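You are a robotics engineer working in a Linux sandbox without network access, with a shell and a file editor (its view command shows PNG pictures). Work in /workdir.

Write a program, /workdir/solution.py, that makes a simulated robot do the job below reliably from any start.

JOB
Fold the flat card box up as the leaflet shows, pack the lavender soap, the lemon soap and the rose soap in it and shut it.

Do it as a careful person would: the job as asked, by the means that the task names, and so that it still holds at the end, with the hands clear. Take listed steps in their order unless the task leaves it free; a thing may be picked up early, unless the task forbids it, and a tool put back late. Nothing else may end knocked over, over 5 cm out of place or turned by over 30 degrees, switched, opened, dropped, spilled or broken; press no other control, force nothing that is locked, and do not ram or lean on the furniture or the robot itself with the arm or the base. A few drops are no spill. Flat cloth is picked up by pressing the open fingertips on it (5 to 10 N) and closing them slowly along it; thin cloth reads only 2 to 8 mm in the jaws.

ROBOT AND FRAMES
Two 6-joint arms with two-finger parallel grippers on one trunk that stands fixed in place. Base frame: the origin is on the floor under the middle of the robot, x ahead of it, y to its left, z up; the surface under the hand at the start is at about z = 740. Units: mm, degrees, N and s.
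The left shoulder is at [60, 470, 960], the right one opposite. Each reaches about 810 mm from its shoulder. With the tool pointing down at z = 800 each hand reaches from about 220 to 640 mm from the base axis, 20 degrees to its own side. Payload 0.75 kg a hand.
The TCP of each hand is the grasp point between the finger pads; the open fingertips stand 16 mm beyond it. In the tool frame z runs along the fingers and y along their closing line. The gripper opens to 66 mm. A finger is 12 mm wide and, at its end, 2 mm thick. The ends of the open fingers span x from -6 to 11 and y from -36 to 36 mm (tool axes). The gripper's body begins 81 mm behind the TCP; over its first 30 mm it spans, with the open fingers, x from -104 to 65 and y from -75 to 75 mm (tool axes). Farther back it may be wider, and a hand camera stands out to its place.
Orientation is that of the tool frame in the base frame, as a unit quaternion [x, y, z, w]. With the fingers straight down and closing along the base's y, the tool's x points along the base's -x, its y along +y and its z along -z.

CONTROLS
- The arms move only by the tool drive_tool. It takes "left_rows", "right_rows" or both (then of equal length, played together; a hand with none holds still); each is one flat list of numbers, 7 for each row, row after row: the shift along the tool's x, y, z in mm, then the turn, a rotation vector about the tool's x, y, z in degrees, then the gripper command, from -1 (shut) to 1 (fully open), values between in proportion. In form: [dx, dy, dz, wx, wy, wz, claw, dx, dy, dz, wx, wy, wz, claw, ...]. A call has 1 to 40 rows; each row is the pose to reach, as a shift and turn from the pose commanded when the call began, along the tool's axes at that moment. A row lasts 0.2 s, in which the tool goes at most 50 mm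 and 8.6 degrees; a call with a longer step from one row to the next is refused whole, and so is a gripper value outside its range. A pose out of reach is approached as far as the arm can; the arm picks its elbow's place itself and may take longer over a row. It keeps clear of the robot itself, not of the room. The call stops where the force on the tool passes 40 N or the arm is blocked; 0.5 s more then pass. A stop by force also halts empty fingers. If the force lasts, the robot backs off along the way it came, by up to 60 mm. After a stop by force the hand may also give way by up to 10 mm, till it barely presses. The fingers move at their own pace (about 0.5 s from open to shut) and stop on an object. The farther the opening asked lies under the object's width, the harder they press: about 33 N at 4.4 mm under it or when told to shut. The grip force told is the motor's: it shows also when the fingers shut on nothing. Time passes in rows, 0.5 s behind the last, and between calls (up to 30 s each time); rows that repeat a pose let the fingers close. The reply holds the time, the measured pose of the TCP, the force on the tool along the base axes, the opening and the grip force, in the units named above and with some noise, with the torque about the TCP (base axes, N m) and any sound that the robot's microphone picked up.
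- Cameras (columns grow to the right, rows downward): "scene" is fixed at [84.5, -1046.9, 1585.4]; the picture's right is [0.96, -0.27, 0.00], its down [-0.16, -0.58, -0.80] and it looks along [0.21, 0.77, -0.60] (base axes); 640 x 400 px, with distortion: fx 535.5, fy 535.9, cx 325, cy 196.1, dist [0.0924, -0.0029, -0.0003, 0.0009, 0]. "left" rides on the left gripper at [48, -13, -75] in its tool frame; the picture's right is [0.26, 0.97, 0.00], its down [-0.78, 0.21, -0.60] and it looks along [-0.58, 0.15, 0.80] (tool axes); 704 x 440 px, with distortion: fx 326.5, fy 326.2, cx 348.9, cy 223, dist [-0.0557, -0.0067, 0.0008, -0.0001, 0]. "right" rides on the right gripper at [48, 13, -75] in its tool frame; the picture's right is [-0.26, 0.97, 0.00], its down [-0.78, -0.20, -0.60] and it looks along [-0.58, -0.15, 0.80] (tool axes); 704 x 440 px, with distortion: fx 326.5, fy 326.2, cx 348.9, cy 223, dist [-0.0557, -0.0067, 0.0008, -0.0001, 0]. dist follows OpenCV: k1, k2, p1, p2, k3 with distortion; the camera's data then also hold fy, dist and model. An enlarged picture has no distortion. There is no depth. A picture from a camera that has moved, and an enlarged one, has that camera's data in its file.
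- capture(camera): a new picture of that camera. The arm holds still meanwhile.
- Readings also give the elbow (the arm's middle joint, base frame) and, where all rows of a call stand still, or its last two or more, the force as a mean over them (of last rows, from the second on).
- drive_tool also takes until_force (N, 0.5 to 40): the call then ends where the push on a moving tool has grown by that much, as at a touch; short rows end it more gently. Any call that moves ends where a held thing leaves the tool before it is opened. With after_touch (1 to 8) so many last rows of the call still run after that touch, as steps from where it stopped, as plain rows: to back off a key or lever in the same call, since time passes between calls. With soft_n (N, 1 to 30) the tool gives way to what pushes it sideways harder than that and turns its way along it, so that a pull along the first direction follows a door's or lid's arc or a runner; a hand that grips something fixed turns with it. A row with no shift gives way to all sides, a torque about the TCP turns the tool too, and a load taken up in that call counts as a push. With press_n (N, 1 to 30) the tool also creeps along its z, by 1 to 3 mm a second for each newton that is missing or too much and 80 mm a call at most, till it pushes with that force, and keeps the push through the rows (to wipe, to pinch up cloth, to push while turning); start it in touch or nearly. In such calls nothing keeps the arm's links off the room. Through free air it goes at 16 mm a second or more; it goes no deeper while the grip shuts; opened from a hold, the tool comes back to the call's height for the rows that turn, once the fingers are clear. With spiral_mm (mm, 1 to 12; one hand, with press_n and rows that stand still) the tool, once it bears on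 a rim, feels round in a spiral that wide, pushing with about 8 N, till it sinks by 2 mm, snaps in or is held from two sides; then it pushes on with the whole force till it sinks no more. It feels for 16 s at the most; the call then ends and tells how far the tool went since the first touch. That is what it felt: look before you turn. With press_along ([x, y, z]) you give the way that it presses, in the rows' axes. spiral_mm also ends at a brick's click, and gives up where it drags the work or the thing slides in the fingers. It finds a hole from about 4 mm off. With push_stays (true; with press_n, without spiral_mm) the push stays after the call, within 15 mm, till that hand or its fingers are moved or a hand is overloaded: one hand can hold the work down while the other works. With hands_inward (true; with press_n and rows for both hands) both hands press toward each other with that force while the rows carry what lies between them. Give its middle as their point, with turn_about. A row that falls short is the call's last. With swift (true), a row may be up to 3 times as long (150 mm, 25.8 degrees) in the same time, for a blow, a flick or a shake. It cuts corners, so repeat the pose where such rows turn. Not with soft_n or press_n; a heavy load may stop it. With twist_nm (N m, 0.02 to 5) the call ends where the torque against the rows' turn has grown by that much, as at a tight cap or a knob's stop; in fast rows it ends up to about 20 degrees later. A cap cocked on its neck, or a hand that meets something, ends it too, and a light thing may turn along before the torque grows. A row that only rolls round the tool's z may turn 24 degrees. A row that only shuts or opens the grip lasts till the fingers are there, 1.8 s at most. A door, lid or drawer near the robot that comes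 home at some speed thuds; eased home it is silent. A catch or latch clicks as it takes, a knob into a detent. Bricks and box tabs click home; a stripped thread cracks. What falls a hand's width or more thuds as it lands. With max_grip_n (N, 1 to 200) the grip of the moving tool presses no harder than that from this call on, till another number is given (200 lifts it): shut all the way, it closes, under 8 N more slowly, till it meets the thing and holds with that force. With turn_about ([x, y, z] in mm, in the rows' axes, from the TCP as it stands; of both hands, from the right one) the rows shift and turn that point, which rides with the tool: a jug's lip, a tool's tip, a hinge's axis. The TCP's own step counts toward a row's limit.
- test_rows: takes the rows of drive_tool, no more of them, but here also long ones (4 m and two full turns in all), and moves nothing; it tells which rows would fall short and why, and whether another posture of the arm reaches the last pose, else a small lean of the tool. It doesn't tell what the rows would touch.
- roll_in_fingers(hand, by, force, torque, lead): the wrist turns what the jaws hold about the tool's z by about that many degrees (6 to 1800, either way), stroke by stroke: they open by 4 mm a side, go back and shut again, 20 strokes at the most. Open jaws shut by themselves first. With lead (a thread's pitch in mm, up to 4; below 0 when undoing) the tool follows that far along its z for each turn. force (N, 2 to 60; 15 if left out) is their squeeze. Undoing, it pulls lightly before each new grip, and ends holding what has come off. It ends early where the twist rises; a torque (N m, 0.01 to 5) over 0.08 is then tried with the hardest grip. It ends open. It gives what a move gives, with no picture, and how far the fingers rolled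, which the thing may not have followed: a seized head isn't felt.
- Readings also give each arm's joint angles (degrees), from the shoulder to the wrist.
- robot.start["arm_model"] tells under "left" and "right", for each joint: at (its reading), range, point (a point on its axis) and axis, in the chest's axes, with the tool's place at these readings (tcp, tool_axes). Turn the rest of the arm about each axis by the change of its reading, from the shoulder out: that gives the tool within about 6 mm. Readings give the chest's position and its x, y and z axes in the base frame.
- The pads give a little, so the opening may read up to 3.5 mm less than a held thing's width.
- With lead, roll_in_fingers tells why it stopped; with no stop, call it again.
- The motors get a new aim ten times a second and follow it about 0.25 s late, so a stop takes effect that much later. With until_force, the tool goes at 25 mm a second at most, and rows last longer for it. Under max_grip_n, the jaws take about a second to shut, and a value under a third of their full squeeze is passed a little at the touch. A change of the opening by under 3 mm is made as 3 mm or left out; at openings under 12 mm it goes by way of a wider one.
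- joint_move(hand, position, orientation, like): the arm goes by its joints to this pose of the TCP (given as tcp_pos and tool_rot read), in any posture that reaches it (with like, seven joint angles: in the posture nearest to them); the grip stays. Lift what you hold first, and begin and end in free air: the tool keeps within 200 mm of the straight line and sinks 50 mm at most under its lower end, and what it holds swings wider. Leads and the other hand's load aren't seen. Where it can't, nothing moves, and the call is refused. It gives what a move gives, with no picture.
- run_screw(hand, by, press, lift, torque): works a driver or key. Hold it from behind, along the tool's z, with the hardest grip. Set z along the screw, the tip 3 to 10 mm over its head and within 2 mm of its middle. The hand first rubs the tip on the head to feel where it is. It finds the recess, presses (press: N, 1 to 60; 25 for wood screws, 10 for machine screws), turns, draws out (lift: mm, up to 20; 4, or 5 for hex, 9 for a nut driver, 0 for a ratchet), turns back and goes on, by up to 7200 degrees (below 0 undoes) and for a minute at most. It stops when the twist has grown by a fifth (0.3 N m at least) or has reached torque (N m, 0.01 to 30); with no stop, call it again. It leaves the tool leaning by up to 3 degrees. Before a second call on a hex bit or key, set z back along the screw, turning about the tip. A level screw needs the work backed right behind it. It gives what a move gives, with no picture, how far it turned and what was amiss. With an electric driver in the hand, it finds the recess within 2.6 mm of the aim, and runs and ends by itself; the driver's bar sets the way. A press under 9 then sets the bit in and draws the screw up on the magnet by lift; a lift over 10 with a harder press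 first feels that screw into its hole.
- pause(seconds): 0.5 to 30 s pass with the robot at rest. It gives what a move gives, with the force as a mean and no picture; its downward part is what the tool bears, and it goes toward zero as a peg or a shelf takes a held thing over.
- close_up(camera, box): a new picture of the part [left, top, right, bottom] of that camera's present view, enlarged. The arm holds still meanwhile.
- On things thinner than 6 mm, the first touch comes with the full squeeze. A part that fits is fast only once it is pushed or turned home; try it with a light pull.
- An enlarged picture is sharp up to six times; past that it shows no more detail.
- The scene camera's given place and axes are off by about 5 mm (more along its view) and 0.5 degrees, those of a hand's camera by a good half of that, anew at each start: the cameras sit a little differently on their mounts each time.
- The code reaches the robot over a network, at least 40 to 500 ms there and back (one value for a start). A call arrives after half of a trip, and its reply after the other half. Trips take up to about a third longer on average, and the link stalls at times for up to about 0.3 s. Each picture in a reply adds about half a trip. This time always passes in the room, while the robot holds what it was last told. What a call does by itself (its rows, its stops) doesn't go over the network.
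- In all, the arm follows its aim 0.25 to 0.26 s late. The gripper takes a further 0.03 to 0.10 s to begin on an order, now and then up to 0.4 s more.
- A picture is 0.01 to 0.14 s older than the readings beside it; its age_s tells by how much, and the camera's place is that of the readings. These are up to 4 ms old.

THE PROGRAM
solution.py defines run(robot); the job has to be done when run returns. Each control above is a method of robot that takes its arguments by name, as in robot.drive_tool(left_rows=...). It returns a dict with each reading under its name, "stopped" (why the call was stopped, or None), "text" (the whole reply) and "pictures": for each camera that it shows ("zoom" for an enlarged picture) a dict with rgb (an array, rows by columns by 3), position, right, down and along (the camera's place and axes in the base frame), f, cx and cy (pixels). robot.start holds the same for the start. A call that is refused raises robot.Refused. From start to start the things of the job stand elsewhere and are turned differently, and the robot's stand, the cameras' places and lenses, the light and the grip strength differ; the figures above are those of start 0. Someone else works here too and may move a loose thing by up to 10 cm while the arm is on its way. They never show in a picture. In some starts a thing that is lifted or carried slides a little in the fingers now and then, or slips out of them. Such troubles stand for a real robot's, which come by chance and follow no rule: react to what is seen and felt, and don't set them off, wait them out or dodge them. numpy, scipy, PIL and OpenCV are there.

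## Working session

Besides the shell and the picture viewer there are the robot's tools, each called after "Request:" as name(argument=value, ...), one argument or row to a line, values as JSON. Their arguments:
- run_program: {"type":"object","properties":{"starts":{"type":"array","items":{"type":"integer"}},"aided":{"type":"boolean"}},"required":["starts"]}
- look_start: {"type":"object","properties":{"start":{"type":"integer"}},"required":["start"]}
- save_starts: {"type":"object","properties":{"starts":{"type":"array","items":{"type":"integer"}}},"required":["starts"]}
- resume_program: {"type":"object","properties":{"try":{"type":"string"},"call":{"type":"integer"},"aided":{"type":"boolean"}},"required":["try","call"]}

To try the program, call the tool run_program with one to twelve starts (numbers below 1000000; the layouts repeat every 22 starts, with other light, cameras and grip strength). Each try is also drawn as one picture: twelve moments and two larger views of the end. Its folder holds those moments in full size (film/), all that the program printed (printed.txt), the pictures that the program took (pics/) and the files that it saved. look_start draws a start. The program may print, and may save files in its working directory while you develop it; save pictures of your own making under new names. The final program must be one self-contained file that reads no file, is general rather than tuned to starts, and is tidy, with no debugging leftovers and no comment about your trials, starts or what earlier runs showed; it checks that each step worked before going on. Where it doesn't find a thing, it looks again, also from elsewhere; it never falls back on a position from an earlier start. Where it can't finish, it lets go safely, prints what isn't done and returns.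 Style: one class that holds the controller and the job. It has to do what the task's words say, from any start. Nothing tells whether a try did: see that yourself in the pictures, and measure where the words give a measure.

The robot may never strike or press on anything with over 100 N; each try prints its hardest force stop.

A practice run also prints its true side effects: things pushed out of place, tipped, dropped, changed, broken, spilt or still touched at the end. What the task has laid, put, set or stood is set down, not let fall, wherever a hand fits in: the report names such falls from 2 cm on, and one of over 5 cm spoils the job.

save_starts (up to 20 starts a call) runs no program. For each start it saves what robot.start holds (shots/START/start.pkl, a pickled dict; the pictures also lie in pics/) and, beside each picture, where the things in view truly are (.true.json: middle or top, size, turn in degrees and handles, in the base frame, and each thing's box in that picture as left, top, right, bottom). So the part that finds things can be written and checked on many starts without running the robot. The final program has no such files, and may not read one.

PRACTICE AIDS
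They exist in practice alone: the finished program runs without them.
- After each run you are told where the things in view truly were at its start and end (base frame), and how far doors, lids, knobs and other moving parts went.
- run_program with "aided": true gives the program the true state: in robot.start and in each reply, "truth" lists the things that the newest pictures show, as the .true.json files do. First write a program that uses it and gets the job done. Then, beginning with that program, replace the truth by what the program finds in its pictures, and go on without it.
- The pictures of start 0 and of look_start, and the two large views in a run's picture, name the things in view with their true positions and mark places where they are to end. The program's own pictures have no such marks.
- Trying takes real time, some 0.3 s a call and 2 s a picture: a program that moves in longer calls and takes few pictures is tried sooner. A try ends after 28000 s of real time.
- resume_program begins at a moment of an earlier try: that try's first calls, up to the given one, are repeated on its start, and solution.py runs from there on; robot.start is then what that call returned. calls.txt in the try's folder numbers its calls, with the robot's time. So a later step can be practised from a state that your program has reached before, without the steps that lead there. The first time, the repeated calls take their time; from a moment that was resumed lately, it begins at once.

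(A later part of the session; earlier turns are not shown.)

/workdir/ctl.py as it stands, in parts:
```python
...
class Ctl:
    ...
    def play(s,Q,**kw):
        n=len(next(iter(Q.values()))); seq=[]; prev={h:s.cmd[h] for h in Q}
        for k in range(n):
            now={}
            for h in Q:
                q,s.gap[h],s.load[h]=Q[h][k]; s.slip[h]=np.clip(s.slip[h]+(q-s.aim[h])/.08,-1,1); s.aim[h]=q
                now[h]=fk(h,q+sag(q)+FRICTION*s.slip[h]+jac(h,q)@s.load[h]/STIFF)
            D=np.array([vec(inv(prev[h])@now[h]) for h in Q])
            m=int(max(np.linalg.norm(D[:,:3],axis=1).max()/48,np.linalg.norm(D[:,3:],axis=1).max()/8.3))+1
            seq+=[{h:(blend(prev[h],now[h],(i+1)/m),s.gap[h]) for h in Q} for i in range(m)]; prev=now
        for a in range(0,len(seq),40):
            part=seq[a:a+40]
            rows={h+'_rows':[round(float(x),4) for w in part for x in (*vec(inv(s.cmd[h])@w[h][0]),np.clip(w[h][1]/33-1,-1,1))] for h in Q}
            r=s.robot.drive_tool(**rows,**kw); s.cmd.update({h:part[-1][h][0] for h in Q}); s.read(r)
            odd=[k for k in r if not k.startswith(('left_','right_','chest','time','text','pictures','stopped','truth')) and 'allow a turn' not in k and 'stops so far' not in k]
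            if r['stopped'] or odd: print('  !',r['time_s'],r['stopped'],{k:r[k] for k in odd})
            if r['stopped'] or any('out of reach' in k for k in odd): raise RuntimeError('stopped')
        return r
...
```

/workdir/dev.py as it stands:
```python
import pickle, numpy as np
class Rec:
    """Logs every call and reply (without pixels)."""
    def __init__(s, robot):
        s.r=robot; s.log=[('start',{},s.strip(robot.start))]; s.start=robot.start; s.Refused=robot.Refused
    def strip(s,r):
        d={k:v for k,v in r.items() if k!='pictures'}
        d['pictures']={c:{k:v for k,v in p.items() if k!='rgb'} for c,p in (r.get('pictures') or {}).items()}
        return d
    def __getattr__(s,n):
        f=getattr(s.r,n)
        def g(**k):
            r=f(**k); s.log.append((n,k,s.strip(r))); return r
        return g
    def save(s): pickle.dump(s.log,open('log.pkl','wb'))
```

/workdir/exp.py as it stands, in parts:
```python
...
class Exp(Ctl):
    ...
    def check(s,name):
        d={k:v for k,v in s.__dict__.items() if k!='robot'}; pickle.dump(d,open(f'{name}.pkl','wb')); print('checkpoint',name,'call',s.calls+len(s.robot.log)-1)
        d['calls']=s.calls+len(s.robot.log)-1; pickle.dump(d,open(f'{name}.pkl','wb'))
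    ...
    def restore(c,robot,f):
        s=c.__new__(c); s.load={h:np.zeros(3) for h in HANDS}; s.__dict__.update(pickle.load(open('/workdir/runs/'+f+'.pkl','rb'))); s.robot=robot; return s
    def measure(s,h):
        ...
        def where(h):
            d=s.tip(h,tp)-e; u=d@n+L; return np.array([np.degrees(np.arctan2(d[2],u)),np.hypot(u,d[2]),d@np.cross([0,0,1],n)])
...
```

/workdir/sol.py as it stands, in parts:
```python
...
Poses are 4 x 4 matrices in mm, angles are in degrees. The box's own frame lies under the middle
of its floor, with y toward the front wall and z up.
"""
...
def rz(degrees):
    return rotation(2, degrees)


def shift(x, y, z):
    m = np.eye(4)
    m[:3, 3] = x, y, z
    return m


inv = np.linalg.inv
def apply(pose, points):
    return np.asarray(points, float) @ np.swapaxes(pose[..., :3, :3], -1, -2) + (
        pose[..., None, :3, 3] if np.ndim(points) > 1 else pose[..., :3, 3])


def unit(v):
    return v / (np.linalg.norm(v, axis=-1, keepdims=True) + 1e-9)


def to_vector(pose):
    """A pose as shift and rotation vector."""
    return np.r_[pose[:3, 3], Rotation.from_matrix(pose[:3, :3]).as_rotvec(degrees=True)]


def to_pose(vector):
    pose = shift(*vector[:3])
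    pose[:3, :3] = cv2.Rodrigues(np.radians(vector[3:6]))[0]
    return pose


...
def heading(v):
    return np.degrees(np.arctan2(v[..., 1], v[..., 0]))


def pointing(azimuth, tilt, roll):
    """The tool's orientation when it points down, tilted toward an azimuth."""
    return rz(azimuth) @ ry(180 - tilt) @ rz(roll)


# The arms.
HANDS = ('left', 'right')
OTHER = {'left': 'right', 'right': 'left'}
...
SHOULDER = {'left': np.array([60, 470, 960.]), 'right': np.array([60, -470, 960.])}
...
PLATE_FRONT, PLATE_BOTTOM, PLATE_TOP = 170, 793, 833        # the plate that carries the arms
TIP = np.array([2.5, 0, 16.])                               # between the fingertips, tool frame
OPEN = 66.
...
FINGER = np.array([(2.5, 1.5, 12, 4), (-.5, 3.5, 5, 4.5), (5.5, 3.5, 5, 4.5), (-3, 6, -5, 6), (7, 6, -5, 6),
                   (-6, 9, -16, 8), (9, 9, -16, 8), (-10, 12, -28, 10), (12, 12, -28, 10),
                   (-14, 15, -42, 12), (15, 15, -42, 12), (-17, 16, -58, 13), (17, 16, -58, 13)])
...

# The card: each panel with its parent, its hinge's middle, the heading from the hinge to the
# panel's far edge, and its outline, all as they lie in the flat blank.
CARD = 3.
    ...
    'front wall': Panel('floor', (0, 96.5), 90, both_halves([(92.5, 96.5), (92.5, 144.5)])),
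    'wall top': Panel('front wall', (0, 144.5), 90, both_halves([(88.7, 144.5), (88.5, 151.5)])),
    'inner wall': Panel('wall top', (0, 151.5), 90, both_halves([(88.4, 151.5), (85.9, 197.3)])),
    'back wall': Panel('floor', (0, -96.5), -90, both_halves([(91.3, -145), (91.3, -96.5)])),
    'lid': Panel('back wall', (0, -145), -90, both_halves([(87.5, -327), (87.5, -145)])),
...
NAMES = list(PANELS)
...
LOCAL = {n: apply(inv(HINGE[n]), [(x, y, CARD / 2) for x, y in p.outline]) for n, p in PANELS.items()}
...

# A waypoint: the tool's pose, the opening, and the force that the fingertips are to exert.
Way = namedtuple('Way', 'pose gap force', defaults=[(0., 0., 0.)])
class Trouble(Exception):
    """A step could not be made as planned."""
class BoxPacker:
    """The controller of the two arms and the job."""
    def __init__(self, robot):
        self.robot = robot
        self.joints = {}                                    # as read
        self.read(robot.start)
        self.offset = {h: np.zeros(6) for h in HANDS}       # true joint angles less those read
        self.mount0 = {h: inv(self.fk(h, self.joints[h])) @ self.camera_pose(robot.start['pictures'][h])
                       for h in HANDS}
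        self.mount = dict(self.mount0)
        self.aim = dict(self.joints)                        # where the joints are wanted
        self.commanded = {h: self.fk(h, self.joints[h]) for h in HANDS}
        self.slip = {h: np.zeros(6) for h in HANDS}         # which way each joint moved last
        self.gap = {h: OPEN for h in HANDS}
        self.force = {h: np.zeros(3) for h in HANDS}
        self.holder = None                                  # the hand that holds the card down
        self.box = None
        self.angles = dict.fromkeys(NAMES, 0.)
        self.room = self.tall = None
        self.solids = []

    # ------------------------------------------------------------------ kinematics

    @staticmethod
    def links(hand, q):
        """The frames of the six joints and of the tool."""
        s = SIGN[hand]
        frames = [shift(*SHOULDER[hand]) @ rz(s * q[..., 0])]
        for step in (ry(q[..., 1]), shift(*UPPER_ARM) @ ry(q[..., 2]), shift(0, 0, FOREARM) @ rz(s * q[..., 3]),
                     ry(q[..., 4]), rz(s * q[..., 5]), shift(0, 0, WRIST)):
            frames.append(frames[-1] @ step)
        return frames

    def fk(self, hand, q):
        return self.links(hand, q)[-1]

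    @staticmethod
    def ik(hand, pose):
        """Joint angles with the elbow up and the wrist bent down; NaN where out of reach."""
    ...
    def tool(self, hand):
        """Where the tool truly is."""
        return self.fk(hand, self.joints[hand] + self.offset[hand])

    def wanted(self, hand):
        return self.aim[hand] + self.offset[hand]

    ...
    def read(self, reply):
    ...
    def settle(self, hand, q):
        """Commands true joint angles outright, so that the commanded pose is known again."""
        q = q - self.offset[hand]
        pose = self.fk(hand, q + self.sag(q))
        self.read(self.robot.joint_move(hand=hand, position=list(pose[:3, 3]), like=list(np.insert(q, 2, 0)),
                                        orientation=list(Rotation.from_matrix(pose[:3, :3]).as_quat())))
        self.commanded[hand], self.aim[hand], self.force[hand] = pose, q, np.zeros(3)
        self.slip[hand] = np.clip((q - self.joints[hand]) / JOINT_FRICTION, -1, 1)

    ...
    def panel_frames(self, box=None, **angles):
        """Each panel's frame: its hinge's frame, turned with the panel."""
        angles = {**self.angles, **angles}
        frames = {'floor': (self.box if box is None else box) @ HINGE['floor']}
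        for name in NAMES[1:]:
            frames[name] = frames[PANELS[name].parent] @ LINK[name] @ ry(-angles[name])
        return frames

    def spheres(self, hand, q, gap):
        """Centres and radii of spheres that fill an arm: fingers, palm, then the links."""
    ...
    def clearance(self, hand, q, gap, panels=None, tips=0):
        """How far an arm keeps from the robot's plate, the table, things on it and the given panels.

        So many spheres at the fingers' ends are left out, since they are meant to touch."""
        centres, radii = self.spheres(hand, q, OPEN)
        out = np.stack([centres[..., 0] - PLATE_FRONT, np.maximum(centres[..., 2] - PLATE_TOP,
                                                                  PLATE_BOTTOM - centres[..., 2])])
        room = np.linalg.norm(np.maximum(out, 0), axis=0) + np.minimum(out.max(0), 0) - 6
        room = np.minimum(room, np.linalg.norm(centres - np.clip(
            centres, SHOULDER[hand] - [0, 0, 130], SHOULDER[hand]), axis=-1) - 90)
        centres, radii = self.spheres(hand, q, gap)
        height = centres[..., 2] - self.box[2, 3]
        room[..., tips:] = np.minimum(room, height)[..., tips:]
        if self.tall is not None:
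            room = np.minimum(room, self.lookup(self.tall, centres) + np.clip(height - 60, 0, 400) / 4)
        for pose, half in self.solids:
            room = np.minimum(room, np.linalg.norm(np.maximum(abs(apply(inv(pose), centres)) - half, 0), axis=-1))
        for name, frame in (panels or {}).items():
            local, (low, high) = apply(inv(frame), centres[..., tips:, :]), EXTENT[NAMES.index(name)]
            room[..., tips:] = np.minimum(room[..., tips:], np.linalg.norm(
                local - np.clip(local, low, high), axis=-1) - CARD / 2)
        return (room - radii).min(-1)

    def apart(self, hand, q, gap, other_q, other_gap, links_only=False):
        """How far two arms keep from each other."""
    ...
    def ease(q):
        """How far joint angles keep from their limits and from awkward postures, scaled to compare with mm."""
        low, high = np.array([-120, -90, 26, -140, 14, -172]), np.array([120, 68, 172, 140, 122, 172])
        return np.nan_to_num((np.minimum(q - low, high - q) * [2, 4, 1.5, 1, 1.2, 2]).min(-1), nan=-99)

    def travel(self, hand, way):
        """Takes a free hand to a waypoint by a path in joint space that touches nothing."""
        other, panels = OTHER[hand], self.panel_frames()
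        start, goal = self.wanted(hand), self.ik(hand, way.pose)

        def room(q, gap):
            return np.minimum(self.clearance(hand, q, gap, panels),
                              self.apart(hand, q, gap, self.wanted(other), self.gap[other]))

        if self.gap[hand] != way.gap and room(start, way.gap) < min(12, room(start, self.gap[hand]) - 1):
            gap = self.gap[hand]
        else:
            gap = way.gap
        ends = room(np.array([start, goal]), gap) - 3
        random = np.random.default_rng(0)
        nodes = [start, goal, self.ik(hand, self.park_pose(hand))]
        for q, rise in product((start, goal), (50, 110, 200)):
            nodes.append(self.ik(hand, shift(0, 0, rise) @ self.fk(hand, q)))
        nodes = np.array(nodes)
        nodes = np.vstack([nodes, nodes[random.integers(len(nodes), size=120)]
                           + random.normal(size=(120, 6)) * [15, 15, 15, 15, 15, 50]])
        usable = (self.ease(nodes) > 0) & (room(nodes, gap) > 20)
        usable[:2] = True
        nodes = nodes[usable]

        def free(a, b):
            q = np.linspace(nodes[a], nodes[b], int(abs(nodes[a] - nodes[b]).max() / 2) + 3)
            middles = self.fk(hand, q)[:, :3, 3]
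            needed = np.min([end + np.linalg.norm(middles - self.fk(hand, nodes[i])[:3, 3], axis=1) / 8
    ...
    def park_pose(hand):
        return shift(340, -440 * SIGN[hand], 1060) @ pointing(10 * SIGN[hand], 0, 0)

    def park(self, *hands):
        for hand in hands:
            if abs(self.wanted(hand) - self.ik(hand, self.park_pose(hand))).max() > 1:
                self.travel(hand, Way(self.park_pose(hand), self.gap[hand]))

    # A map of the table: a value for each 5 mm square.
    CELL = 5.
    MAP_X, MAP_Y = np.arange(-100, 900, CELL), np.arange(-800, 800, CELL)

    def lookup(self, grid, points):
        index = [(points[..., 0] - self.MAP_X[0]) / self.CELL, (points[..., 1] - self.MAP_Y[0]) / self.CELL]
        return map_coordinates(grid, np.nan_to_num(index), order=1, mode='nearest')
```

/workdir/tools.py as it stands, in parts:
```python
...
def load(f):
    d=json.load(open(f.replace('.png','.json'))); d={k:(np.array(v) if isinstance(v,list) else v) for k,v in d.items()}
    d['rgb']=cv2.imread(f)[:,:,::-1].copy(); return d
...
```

View /workdir/v/s.png

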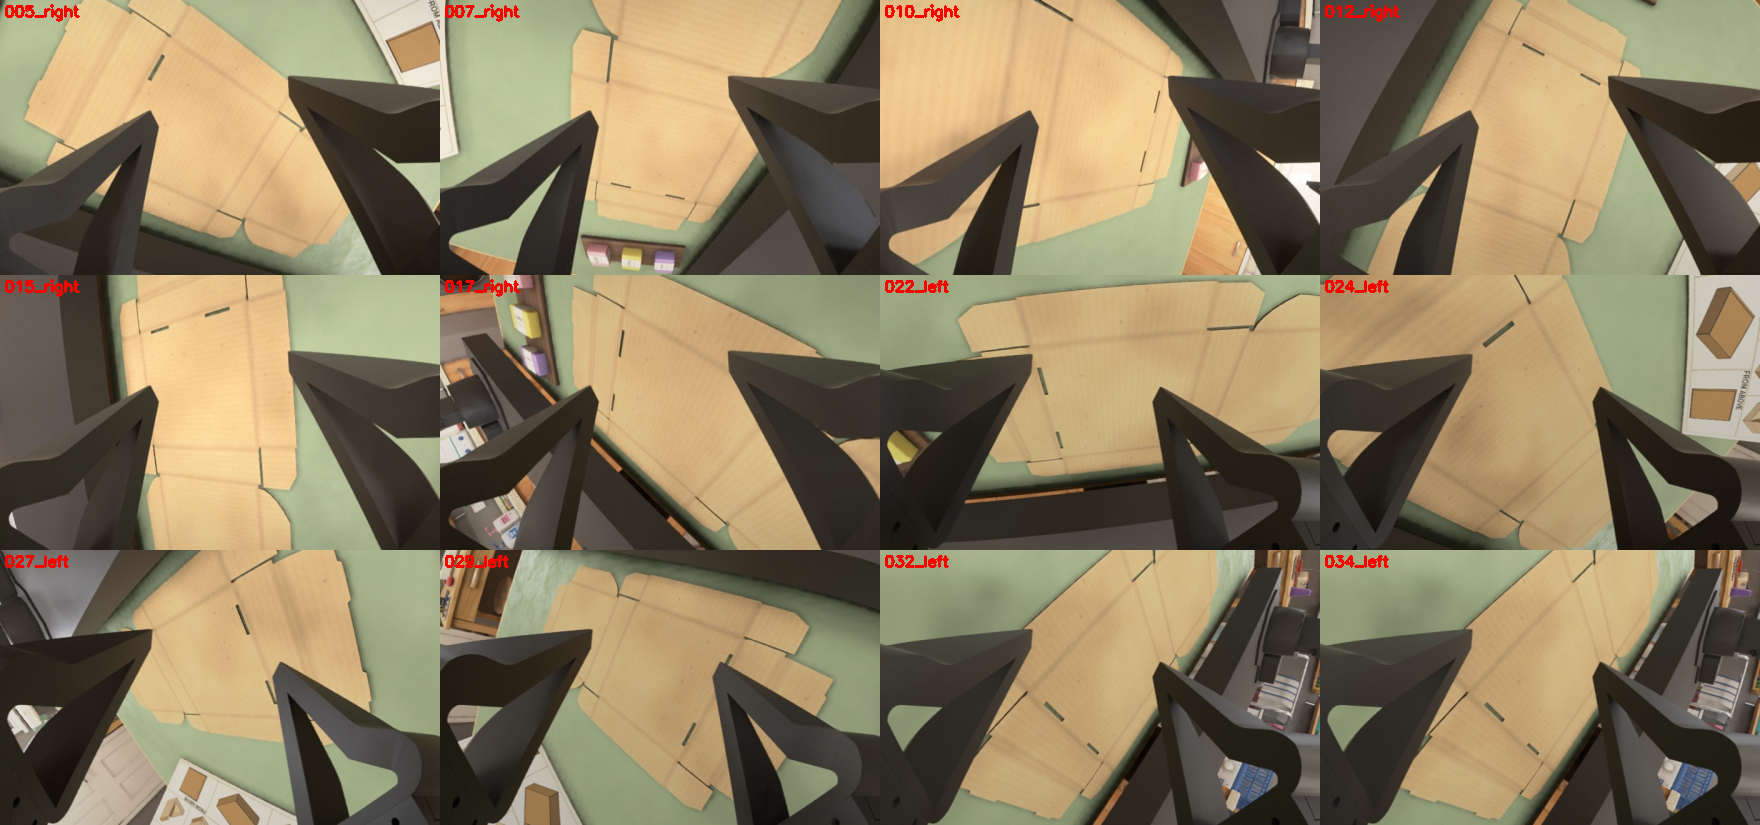

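```bash
cd /workdir; python3 - <<'E'
s=open('src/1_geo.py').read()
s=s.replace('''# A waypoint: the tool's pose''','''

def rim_samples():
    """Points along the panels' edges: panel number, point, direction along the edge and out of it."""
    found = []
    for number, name in enumerate(NAMES):
        for a, b in zip(LOCAL[name], np.roll(LOCAL[name], -1, 0)):
            along = unit(b - a)
            found += [(number, a + along * t, along, np.cross(along, [0, 0, 1]))
                      for t in np.arange(2.5, np.linalg.norm(b - a) - 2, 4)]
    return [np.array(column) for column in zip(*found)]


RIM_PANEL, RIM_POINT, RIM_ALONG, RIM_OUT = rim_samples()

# A picture without distortion, its camera, and its pixels sorted by colour.
View = namedtuple('View', 'rgb lens pose warmth table card')
# A waypoint: the tool's pose''')
open('src/1_geo.py','w').write(s)
s=open('src/2_ctl.py').read()
s=s.replace('''        if self.tall is not None:
            room = np.minimum(room, self.lookup(self.tall, centres) + np.clip(height - 60, 0, 400) / 4)
''','''        room = np.minimum(room, np.maximum(self.lookup(self.tall, centres) + np.maximum(height - 60, 0) / 4,
                                           height - TALLEST))
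''')
s=s.replace('''    CELL = 5.
    MAP_X, MAP_Y = np.arange(-100, 900, CELL), np.arange(-800, 800, CELL)

    def lookup(self, grid, points):
        index = [(points[..., 0] - self.MAP_X[0]) / self.CELL, (points[..., 1] - self.MAP_Y[0]) / self.CELL]
        return map_coordinates(grid, np.nan_to_num(index), order=1, mode='nearest')
''','''XX''').replace("    # A map of the table: a value for each 5 mm square.\nXX",'''    @staticmethod
    def lookup(grid, points):
        """A map's values under points."""
        index = np.moveaxis(np.nan_to_num(points[..., :2] - MAP[0, 0, :2]), -1, 0) / CELL
        return map_coordinates(grid, index, order=1, mode='nearest')
''')
s=s.replace("        self.solids = []\n","        self.solids = []\n        self.random = np.random.default_rng(0)\n")
s=s.replace("        random = np.random.default_rng(0)\n        nodes = [start","        nodes = [start").replace("nodes[random.integers","nodes[self.random.integers").replace("+ random.normal","+ self.random.normal")
s=s.replace('''    def travel(self, hand, way):
        """Takes a free hand to a waypoint by a path in joint space that touches nothing."""''','''    def travel(self, hand, way):
        """Takes a free hand to a waypoint by a path in joint space that touches nothing."""''')
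open('src/2_ctl.py','w').write(s)
s=open('src/1_geo.py').read()
s=s.replace('''# The card: each panel''','''# The table, and a map of it in small squares.
TABLE, TALLEST, CELL = 740., 280., 5.
MAP = np.stack(np.meshgrid(np.arange(-100, 900, CELL), np.arange(-800, 800, CELL), TABLE, indexing='ij'), -1)[:, :, 0]

# The card: each panel''')
s=s.replace('''# The arms.''','''def distance_map(blocked):
    """Each square's distance from the blocked ones, below zero among them."""
    return (distance_transform_edt(~blocked) - distance_transform_edt(blocked)) * CELL


# The arms.''')
open('src/1_geo.py','w').write(s)
E
cat > src/3_vis.py <<'E'

    # ------------------------------------------------------------------ seeing

    @staticmethod
    def camera_pose(picture):
        pose = shift(*picture['position'])
        pose[:3, :3] = np.transpose([picture['right'], picture['down'], picture['along']])
        return pose

    @staticmethod
    def lens(picture):
        return np.array([[picture['f'], 0, picture['cx']], [0, picture.get('fy', picture['f']), picture['cy']],
                         [0, 0, 1]])

    def develop(self, picture, pose):
        """Straightens a picture and tells the green table from the tan card, whatever the colour cast."""
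        lens = self.lens(picture)
        rgb = cv2.undistort(np.ascontiguousarray(picture['rgb']), lens, np.array(picture.get('dist', np.zeros(5))))
        rgb = cv2.GaussianBlur(rgb.astype(np.float32), (0, 0), .7)
        red, green, blue = np.moveaxis(rgb, -1, 0)
        warmth, yellowness = (red - green) / (red + green + 1), (green - blue) / (green + blue + 1)
        plain = (yellowness > .045) & (yellowness < .3) & (green > .5 * np.percentile(green, 85))
        warmth -= np.percentile(warmth[plain], 8) if plain.any() else 0
        return View(rgb, lens, pose, warmth, plain & (warmth < .03), plain & (warmth > .04) & (warmth < .22))

    def capture(self, camera):
        reply = self.robot.capture(camera=camera)
        self.read(reply)
        picture = reply['pictures'][camera]
        return self.develop(picture, self.tool(camera) @ self.mount[camera] if camera in HANDS
                            else self.camera_pose(picture))

    @staticmethod
    def project(lens, pose, points):
        local = apply(inv(pose), points)
        return local[..., :2] / np.maximum(local[..., 2:], 10) * lens.diagonal()[:2] + lens[:2, 2]

    @staticmethod
    def sample(image, pixels):
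        return map_coordinates(image.astype(np.float32), [pixels[..., 1], pixels[..., 0]], order=1)

    def from_above(self, view, image):
        """An image of a view, laid on the map of the table."""
        return self.sample(image, self.project(view.lens, view.pose, MAP.reshape(-1, 3))).reshape(MAP.shape[:2])

    def footprint(self, box, **angles):
        """The squares of the map that the card covers."""
        covered = np.zeros(MAP.shape[:2], np.uint8)
        for name, frame in self.panel_frames(box, **angles).items():
            corners = (apply(frame, LOCAL[name]) - MAP[0, 0])[:, 1::-1] / CELL
            cv2.fillPoly(covered, [np.round(corners * 16).astype(np.int32)], 1, shift=4)
        return covered > 0

    def find_blank(self, views, headings):
        """The pose in which the card's outline best parts card from table in these views."""
        seen = sum(self.from_above(v, v.card) - self.from_above(v, v.table) for v in views).clip(-1, 1)
        middle, half, found = np.array(MAP.shape[:2]) // 2, 85, []
        for turn in headings:
            depth = distance_map(~self.footprint(shift(*MAP[tuple(middle)]) @ rz(turn)))
            depth = depth[middle[0] - half:middle[0] + half + 1, middle[1] - half:middle[1] + half + 1]
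            pattern = np.where(abs(depth) < 35, np.sign(depth), .1 * (depth > 0))
            score = cv2.filter2D(seen, -1, pattern, borderType=cv2.BORDER_CONSTANT) / abs(pattern).sum()
            best = np.unravel_index(score.argmax(), score.shape)
            found.append((score[best], turn, *MAP[best]))
        score, turn, *place = max(found)
        return shift(*place) @ rz(turn), score

    def rim(self, frames, points=RIM_POINT, chosen=slice(None)):
        """Points given in the frames of the rim's panels, in the base frame."""
        return apply(np.array(list(frames.values()))[RIM_PANEL[chosen]], points[:, None])[:, 0]

    def silhouette(self, view, frames):
        """The rim's samples on the card's silhouette: numbers, points, pixels and outward normals."""
        def pixels(points):
            return self.project(view.lens, view.pose, self.rim(frames, points))

        middle, face = pixels(RIM_POINT), np.array([0, 0, CARD / 2])
        normals = unit((pixels(RIM_POINT + RIM_ALONG) - middle)[:, ::-1] * [1, -1])
        normals *= np.sign(((pixels(RIM_POINT + RIM_OUT) - middle) * normals).sum(1))[:, None]
        points = RIM_POINT + face * np.sign(((pixels(RIM_POINT + face) - middle) * normals).sum(1))[:, None]
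        covered = np.zeros(view.warmth.shape, np.uint8)
        for name, frame in frames.items():
            corners = self.project(view.lens, view.pose, apply(frame, np.vstack([LOCAL[name] + face,
                                                                                 LOCAL[name] - face])))
            cv2.fillConvexPoly(covered, cv2.convexHull(np.round(corners).astype(np.int32)), 1)
        places = pixels(points)
        free = sum(self.sample(covered, places + step * normals) for step in (3, 6)) == 0
        chosen = np.flatnonzero(free & (places > 0).all(1) & (places < covered.shape[::-1]).all(1))
        return chosen, points[chosen], places[chosen], normals[chosen]

    def borders(self, view, frames, reach):
        """Pairs the silhouette's samples with borders of card and table within reach."""
        chosen, points, places, normals = self.silhouette(view, frames)
        steps = np.arange(-reach - 4, reach + 4.1, .5)
        lines = places[:, None] + normals[:, None] * steps[:, None]
        warmth = self.sample(view.warmth, lines)
        drop = (warmth[:, 6:-10] - warmth[:, 10:-6]) * (
            self.sample(view.card, lines[:, :-16]) * self.sample(view.table, lines[:, 16:]) > .5)
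        best, row = drop[:, 1:-1].argmax(1) + 1, np.arange(len(drop))
        before, peak, after = (drop[row, best + k] for k in (-1, 0, 1))
        offsets = steps[best + 8] + np.clip((before - after) / (4 * (before - 2 * peak + after) - 1e-9), -.25, .25)
        good = peak > .015
        return chosen[good], points[good], (places + normals * offsets[:, None])[good], normals[good]

    def fit_card(self, views, box, leeway, hinges=(), reaches=(24, 14, 8, 4, 3)):
        """Fits the box's pose and the angles of the given hinges to its silhouette in views.

        leeway says how far the pose may stray in each of its six ways.
        Returns the pose, the angles and the number of samples that agree."""
        guess = np.r_[np.zeros(6), [self.angles[name] for name in hinges]]
        spread, x, errors = np.r_[leeway, np.full(len(hinges), 15)], guess, np.zeros(0)

        def frames(x):
            return self.panel_frames(box @ to_pose(x[:6]), **dict(zip(hinges, x[6:])))

        def residuals(x):
            placed = frames(x)
            return np.concatenate([((self.project(v.lens, v.pose, self.rim(placed, points, chosen)) - pixels)
                                    * normals).sum(1) for v, (chosen, points, pixels, normals) in zip(views, pairs)])

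        for reach in reaches:
            pairs = [self.borders(view, frames(x), reach) for view in views]
            soft = max(reach / 6, .5)
            x = least_squares(lambda x: np.r_[np.arcsinh(residuals(x) / soft) * 2, (x - guess) / spread * 3], x,
                              loss='cauchy' if reach < 20 else 'linear', f_scale=3, x_scale=spread, max_nfev=12).x
            errors = residuals(x)
        return box @ to_pose(x[:6]), dict(zip(hinges, x[6:])), (abs(errors) < 1.2).sum()

    def viewpoints(self, hand, points, near=210, far=330, count=2000):
        """Free postures in which a hand's camera faces points, and the share of them that each sees."""
        middle, uniform, other = points.mean(0), self.random.uniform, OTHER[hand]
        poses = pointing(heading(middle - SHOULDER[hand]) + uniform(-75, 75, count), uniform(0, 55, count),
                         uniform(-170, 170, count))
        cameras = poses @ self.mount[hand]
        gaze = unit(cameras[:, :3, 2] - uniform(0, .3, (count, 1)) * cameras[:, :3, 1])
        poses[:, :3, 3] = (middle + uniform(-30, 30, (count, 3)) - gaze * uniform(near, far, (count, 1))
                           - cameras[:, :3, 3])
        q = self.ik(hand, poses)
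        q = q[(self.ease(q) > 8) & (gaze[:, 2] < -.65)]
        q = q[np.minimum(self.clearance(hand, q, self.gap[hand], self.panel_frames()),
                         self.apart(hand, q, self.gap[hand], self.wanted(other), self.gap[other])) > 35]
        cameras, picture = self.fk(hand, q) @ self.mount[hand], self.robot.start['pictures'][hand]
        pixels = self.project(self.lens(picture), cameras, points)
        seen = ((pixels > 10) & (pixels < np.array(picture['rgb'].shape[1::-1]) - 10)).all(-1)
        eyes = cameras[:, None, :3, 3]
        rays = points - eyes
        seen &= (eyes + rays * (PLATE_TOP - eyes[..., 2:]) / rays[..., 2:])[..., 0] > PLATE_FRONT
        seen &= points[:, 0] > PLATE_FRONT
        own, radii = self.spheres(hand, q, self.gap[hand])
        for centres, sizes in ((own[:, :2 * len(FINGER)], radii[:2 * len(FINGER)] + 3),
                               self.spheres(other, self.wanted(other), self.gap[other])):
            along = np.maximum(unit(rays) @ np.swapaxes(centres - eyes, -1, -2), 0)
            seen &= (((centres - eyes) ** 2).sum(-1)[:, None] - along ** 2 > sizes ** 2).all(-1)
        return q, seen.mean(1)

    def outer_rim(self):
        """Some points of the card's silhouette as seen from straight above."""
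        frames = self.panel_frames()
        points = self.rim(frames)
        return points[self.lookup(distance_map(~self.footprint(self.box)), points) < 6][::5]

    def survey(self, hand, count=7):
        """Pictures of the flat blank from postures that differ much: the joints' readings, views and fits."""
        q, share = self.viewpoints(hand, self.outer_rim())
        q = q[share > .7 * share.max(initial=0)]
        if len(q) < count:
            raise Trouble('the blank cannot be seen well enough')
        chosen = [q[q[:, 5].argmin()]]
        while len(chosen) < count:
            chosen.append(q[np.linalg.norm((q[:, None] - chosen) * [2, 1.5, 1, 1, 1, .6], axis=-1).min(1).argmax()])
        found = []
        for posture in sorted(chosen, key=lambda posture: posture[5]):
            self.travel(hand, Way(self.fk(hand, posture), OPEN))
            view = self.capture(hand)
            box, _ = self.find_blank([view], heading(self.box[:3, 0]) + np.arange(-12, 13, 3))
            box, _, agreeing = self.fit_card([view], box, [100, 100, 50, 20, 20, 30], reaches=(36, 24, 14, 8, 4, 3, 3))
            if agreeing > 80:
                found.append((hand, self.joints[hand], view, inv(view.pose) @ box))
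        if len(found) < 4:
            raise Trouble('the blank is not where it seemed to be')
        self.park(hand)
        return found

    def calibrate(self, sightings):
        """Finds the joints' offsets, the cameras' mounts and the blank's pose that explain all sightings."""
        ahead, start = shift(0, 0, 150), self.box

        def unpack(x):
            self.box = start @ shift(*x[:3]) @ rz(x[3])
            for hand, (offset, mount) in zip(HANDS, x[4:].reshape(2, 2, 6)):
                self.offset[hand], self.mount[hand] = offset, self.mount0[hand] @ to_pose(mount)

        def residuals(x):
            unpack(x)
            errors = [to_vector(inv(self.fk(h, q + self.offset[h]) @ self.mount[h] @ ahead) @ self.box
                                @ inv(sighted) @ ahead) * [2, 2, 2, 8, 8, 8] for h, q, _, sighted in sightings]
            return np.r_[np.ravel(errors), x[4:] / np.tile([1, 1, 1, 2, 2, 2, 3, 3, 4, .4, .4, .4], 2),
                         (self.box[2, 3] - TABLE) / 3]

        fit = least_squares(residuals, np.zeros(28), loss='soft_l1', f_scale=2)
        unpack(fit.x)
        return np.median(abs(fit.fun[:6 * len(sightings)]))

    def map_table(self, views):
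        """Maps the free top of the table, and the tall white leaflet on it."""
        free, white = self.footprint(self.box), np.zeros(MAP.shape[:2], bool)
        for view in views:
            low, high = view.rgb.min(-1), view.rgb.max(-1)
            free |= self.from_above(view, view.table) > .9
            white |= self.from_above(view, ~view.table & ~view.card & (low > .75 * high)
                                     & (low > .6 * np.percentile(high, 85))) > .5
        free = distance_map(distance_map(free) < 12) < -12
        self.room = distance_map(~free)
        broad = distance_map(self.room < -40) < 50
        self.tall = distance_map(broad & ~free & white & (MAP[..., 0] > PLATE_FRONT + 100))

    def get_bearings(self):
        """Finds the blank, learns the true places of hands and cameras from it, and maps the table."""
        views = [self.develop(p, self.camera_pose(p)) for p in [self.robot.start['pictures']['scene']]]
        for hand in HANDS:
            self.settle(hand, self.ik(hand, self.park_pose(hand)))
        views.append(self.capture('scene'))
        self.box, score = self.find_blank(views, range(0, 360, 4))
        if score < .3:
            self.box, score = self.find_blank(views + [self.capture(hand) for hand in HANDS], range(0, 360, 4))
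        self.tall = distance_map((distance_map(self.footprint(self.box)) > 90) & (MAP[..., 0] > PLATE_FRONT + 100))
        sightings = self.survey('right') + self.survey('left')
        error = self.calibrate(sightings)
        if error > 2:
            raise Trouble('the cameras do not agree on where the blank lies')
        views += [view._replace(pose=self.box @ inv(sighted)) for _, _, view, sighted in sightings]
        self.map_table(views)
        return views, sightings, error
E
cat > build.sh <<'E'
#!/bin/bash
cd /workdir; cat src/*.py > sol.py; python3 -c "import sol"
E
chmod +x build.sh; ./build.sh
cat > /tmp/t1.py <<'E'
import sys; sys.path.insert(0,'/workdir')
from sol import *
import tools,json,pickle,time
class R: pass
for s in range(0,40):
    r=R(); r.start=st=pickle.load(open(f'shots/{s}/start.pkl','rb'))
    t={x['name']:x for c in ('scene','left','right') for x in json.load(open(f'shots/{s}/pics/000_{c}.true.json'))['things']}
    j=BoxPacker(r); t0=time.time(); p=st['pictures']['scene']; v=j.develop(p,j.camera_pose(p))
    B,sc=j.find_blank([v],range(0,360,4)); b=t.get('flat card box',{})
    B2,_,n=j.fit_card([v],B,[30,30,.1,.01,.01,10],reaches=(8,4,3))
    print(s,B[:2,3],round(heading(B[:3,0])),round(sc,2),B2[:2,3].round(),round(heading(B2[:3,0])),n,b.get('centre'),b.get('yaw'),round(time.time()-t0,1))
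E
python3 /tmp/t1.py
```

```text
0 [330. -35.] 0 0.76 [330. -44.] 0 189 [330.0, -50.0, 741.0] -180.0 0.8
1 [ 345. -115.] -44 0.54 [ 342. -115.] -45 198 [339.0, -127.0, 741.0] 135.0 0.8
2 [ 330. -120.] -44 0.61 [ 332. -120.] -45 223 [339.0, -127.0, 741.0] 135.0 0.8
3 [335.   5.] 0 0.51 [331.   3.] 0 191 [330.0, 0.0, 741.0] -180.0 0.9
4 [325.   0.] 0 0.69 [325.   0.] 0 234 [330.0, 0.0, 741.0] -180.0 0.9
5 [335. -10.] 0 0.71 [335.  -5.] 1 241 [330.0, 0.0, 741.0] -180.0 0.8
6 [ 275. -205.] -44 0.54 [ 272. -208.] -45 177 [268.0, -198.0, 741.0] 135.0 0.9
7 [ 285. -205.] -44 0.47 [ 284. -207.] -44 181 [268.0, -198.0, 741.0] 135.0 0.9
8 [ 340. -130.] -44 0.57 [ 337. -133.] -45 224 [339.0, -127.0, 741.0] 135.0 0.9
9 [ 345. -140.] -44 0.55 [ 345. -139.] -45 222 [339.0, -127.0, 741.0] 135.0 0.9
10 [ 290. -210.] -44 0.53 [ 288. -210.] -44 177 [268.0, -198.0, 741.0] 135.0 0.9
11 [ 265. -195.] -44 0.35 [ 264. -197.] -46 118 [268.0, -198.0, 741.0] 135.0 0.8
12 [ 270. -180.] -44 0.38 [ 266. -181.] -45 154 [258.0, -189.0, 741.0] 135.0 0.8
13 [ 345. -155.] -44 0.64 [ 341. -156.] -44 241 [332.0, -127.0, 741.0] 135.0 0.9
14 [345. -30.] 0 0.72 [344. -31.] 0 224 [330.0, -50.0, 741.0] -180.0 0.9
15 [ 270. -195.] -44 0.39 [ 267. -197.] -45 156 [269.0, -198.0, 741.0] 135.0 0.8
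16 [ 335. -135.] -44 0.64 [ 333. -136.] -45 235 [339.0, -127.0, 741.0] 135.0 0.9
17 [ 280. -215.] -44 0.51 [ 276. -214.] -45 155 [269.0, -198.0, 741.0] 135.0 0.9
18 [ 340. -120.] -44 0.66 [ 340. -120.] -45 246 [339.0, -127.0, 741.0] 135.0 0.8
19 [ 325. -110.] -44 0.49 [ 322. -111.] -46 193 [339.0, -127.0, 741.0] 135.0 0.9
20 [ 335. -130.] -44 0.51 [ 331. -132.] -45 204 [339.0, -127.0, 741.0] 135.0 0.9
21 [325.   5.] 0 0.45 [317.   3.] 1 157 [317.0, -5.0, 741.0] -179.0 0.8
22 [330. -45.] 0 0.85 [330. -50.] 0 370 [330.0, -50.0, 741.0] -180.0 0.9
23 [ 360. -115.] -44 0.52 [ 355. -119.] -45 151 [339.0, -127.0, 741.0] 135.0 0.9
24 [ 350. -120.] -44 0.6 [ 348. -122.] -45 242 [339.0, -127.0, 741.0] 135.0 0.9
25 [335.   0.] 0 0.58 [335.   1.] 0 209 [330.0, 0.0, 741.0] -180.0 0.9
26 [315.  15.] 0 0.47 [315.  15.] 0 122 [330.0, 0.0, 741.0] -180.0 0.8
27 [335.   5.] 0 0.68 [336.   1.] 0 256 [330.0, 0.0, 741.0] -180.0 0.8
28 [ 265. -190.] -44 0.53 [ 266. -188.] -45 200 [269.0, -198.0, 741.0] 135.0 0.9
29 [ 250. -240.] -44 0.48 [ 247. -239.] -44 177 [268.0, -198.0, 741.0] 135.0 0.9
30 [ 355. -120.] -44 0.66 [ 350. -127.] -45 244 [339.0, -127.0, 741.0] 135.0 0.9
31 [ 345. -120.] -44 0.65 [ 342. -118.] -45 248 [339.0, -127.0, 741.0] 135.0 0.9
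32 [ 265. -185.] -44 0.52 [ 262. -181.] -46 199 [268.0, -198.0, 741.0] 135.0 0.9
33 [ 280. -195.] -44 0.4 [ 279. -194.] -45 150 [268.0, -198.0, 741.0] 135.0 0.9
34 [ 270. -200.] -44 0.52 [ 266. -201.] -44 191 [258.0, -189.0, 741.0] 135.0 0.9
35 [ 330. -145.] -44 0.59 [ 327. -144.] -44 214 [332.0, -127.0, 741.0] 135.0 0.9
36 [340. -50.] 0 0.63 [340. -51.] -1 207 [330.0, -50.0, 741.0] -180.0 0.9
37 [ 280. -190.] -44 0.48 [ 278. -191.] -45 166 [268.0, -198.0, 741.0] 135.0 0.9
38 [ 350. -125.] -44 0.66 [ 347. -124.] -45 254 [339.0, -127.0, 741.0] 135.0 0.9
39 [ 290. -200.] -44 0.51 [ 288. -204.] -45 148 [268.0, -198.0, 741.0] 135.0 0.9
```

```bash
cd /workdir; python3 - <<'E'
s=open('src/2_ctl.py').read()
s=s.replace("        self.mount = dict(self.mount0)\n","        self.mount = dict(self.mount0)\n        self.optics = {h: (self.lens(robot.start['pictures'][h]), robot.start['pictures'][h]['rgb'].shape[1::-1])\n                       for h in HANDS}\n")
open('src/2_ctl.py','w').write(s)
s=open('src/3_vis.py').read()
s=s.replace("""        cameras, picture = self.fk(hand, q) @ self.mount[hand], self.robot.start['pictures'][hand]
        pixels = self.project(self.lens(picture), cameras, points)
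        seen = ((pixels > 10) & (pixels < np.array(picture['rgb'].shape[1::-1]) - 10)).all(-1)
""","""        cameras, (lens, size) = self.fk(hand, q) @ self.mount[hand], self.optics[hand]
        pixels = self.project(lens, cameras, points)
        seen = ((pixels > 10) & (pixels < np.subtract(size, 10))).all(-1)
""")
open('src/3_vis.py','w').write(s)
E
./build.sh
cat > devj.py <<'E'
from sol import *
import sol, pickle, time, traceback
from dev import Rec
np.set_printoptions(precision=1,suppress=True,linewidth=200)
def short(k): return ''.join(w[0] for w in k.split())
TRUE={'side+':'left side','side-':'right side','front ear+':'left front ear','front ear-':'right front ear','back ear+':'left back ear','back ear-':'right back ear','front wall':'front wall','wall top':'wall top','inner wall':'inner wall','back wall':'back wall','lid':'lid'}
class Dev(BoxPacker):
    calls=0
    def n(s): return s.calls+len(s.robot.log)-1
    def check(s,name):
        d={k:v for k,v in s.__dict__.items() if k not in('robot','reply')}; d['calls']=s.n(); pickle.dump(d,open(f'{name}.pkl','wb')); print('checkpoint',name,'call',s.n(),'t',s.reply['time_s'])
    @classmethod
    def restore(c,robot,f):
        s=c.__new__(c); s.__dict__.update(pickle.load(open('/workdir/runs/'+f+'.pkl','rb'))); s.robot=robot; s.reply=robot.start; s.scene0=s.__dict__.get('scene0'); return s
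    def show(s,r,tag=''):
        t={x['name'].replace('flat card box','').strip():x for x in r.get('truth',[])}; b=t.get('',{})
        s.true={k:v['now'] for k,v in t.items() if 'now' in v}
        if t: print('  truth',tag,b.get('centre'),b.get('yaw'),b.get('tilt'),{short(k):round(v) for k,v in s.true.items() if abs(v)>.9})
        return t
    def zoom(s,p=(0,0,30),w=450,tag=''):
        cam=s.scene0; C=s.camera_pose(cam); P=apply(s.box,p); u=s.project(s.lens(cam),C,P); r=w/2/apply(inv(C),P)[2]*cam['f']; u=np.clip(u,[r,r*.62],[640-r,400-r*.62])
        return s.show(s.robot.close_up(camera='scene',box=[int(u[0]-r),int(u[1]-r*.62),int(u[0]+r),int(u[1]+r*.62)]),tag)
    def adopt(s):
        for k,v in TRUE.items():
            if v in s.true: s.angles[k]=s.true[v]
    def pose(s): return np.r_[s.box[:3,3],heading(s.box[:3,0])]
    def tip(s,h,tip=TIP): return apply(inv(s.box)@s.tool(h),tip)
    def read(s,r):
        BoxPacker.read(s,r)
        odd=[k for k in r if not k.startswith(('left_','right_','chest','time','text','pictures','stopped','truth')) and 'allow a turn' not in k and 'stops so far' not in k]
        if r['stopped'] or odd: print('  !',r['time_s'],r['stopped'],{k:r[k] for k in odd})
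    def savemap(s):
        im=np.zeros(MAP.shape[:2]+(3,),np.uint8); im[s.room>0]=(90,160,90); im[s.tall<0]=255; im[s.footprint(s.box)]=(130,180,220); cv2.imwrite('map.png',cv2.resize(im[::-1,::-1],None,fx=2,fy=2,interpolation=0))
def session(robot,f,ck=None):
    robot=Rec(robot); t0=time.time()
    if ck: j=Dev.restore(robot,ck)
    else: j=Dev(robot); j.scene0={k:v for k,v in robot.start['pictures']['scene'].items() if k!='rgb'}
    try: f(j)
    except Exception: print(traceback.format_exc()[-1500:])
    finally: robot.save(); print('end t',j.reply['time_s'],'real',round(time.time()-t0))
E
cat > solution.py <<'E'
import sys; sys.path.insert(0,'/workdir')
from devj import *
def job(j):
    views,sightings,error=j.get_bearings(); print(j.pose(),len(sightings),error,j.offset,[to_vector(inv(j.mount0[h])@j.mount[h]) for h in HANDS])
    j.savemap(); j.check('cal'); pickle.dump((views,sightings),open('views.pkl','wb'))
def run(robot): session(robot,job)
E
```

```text
(no output)
```

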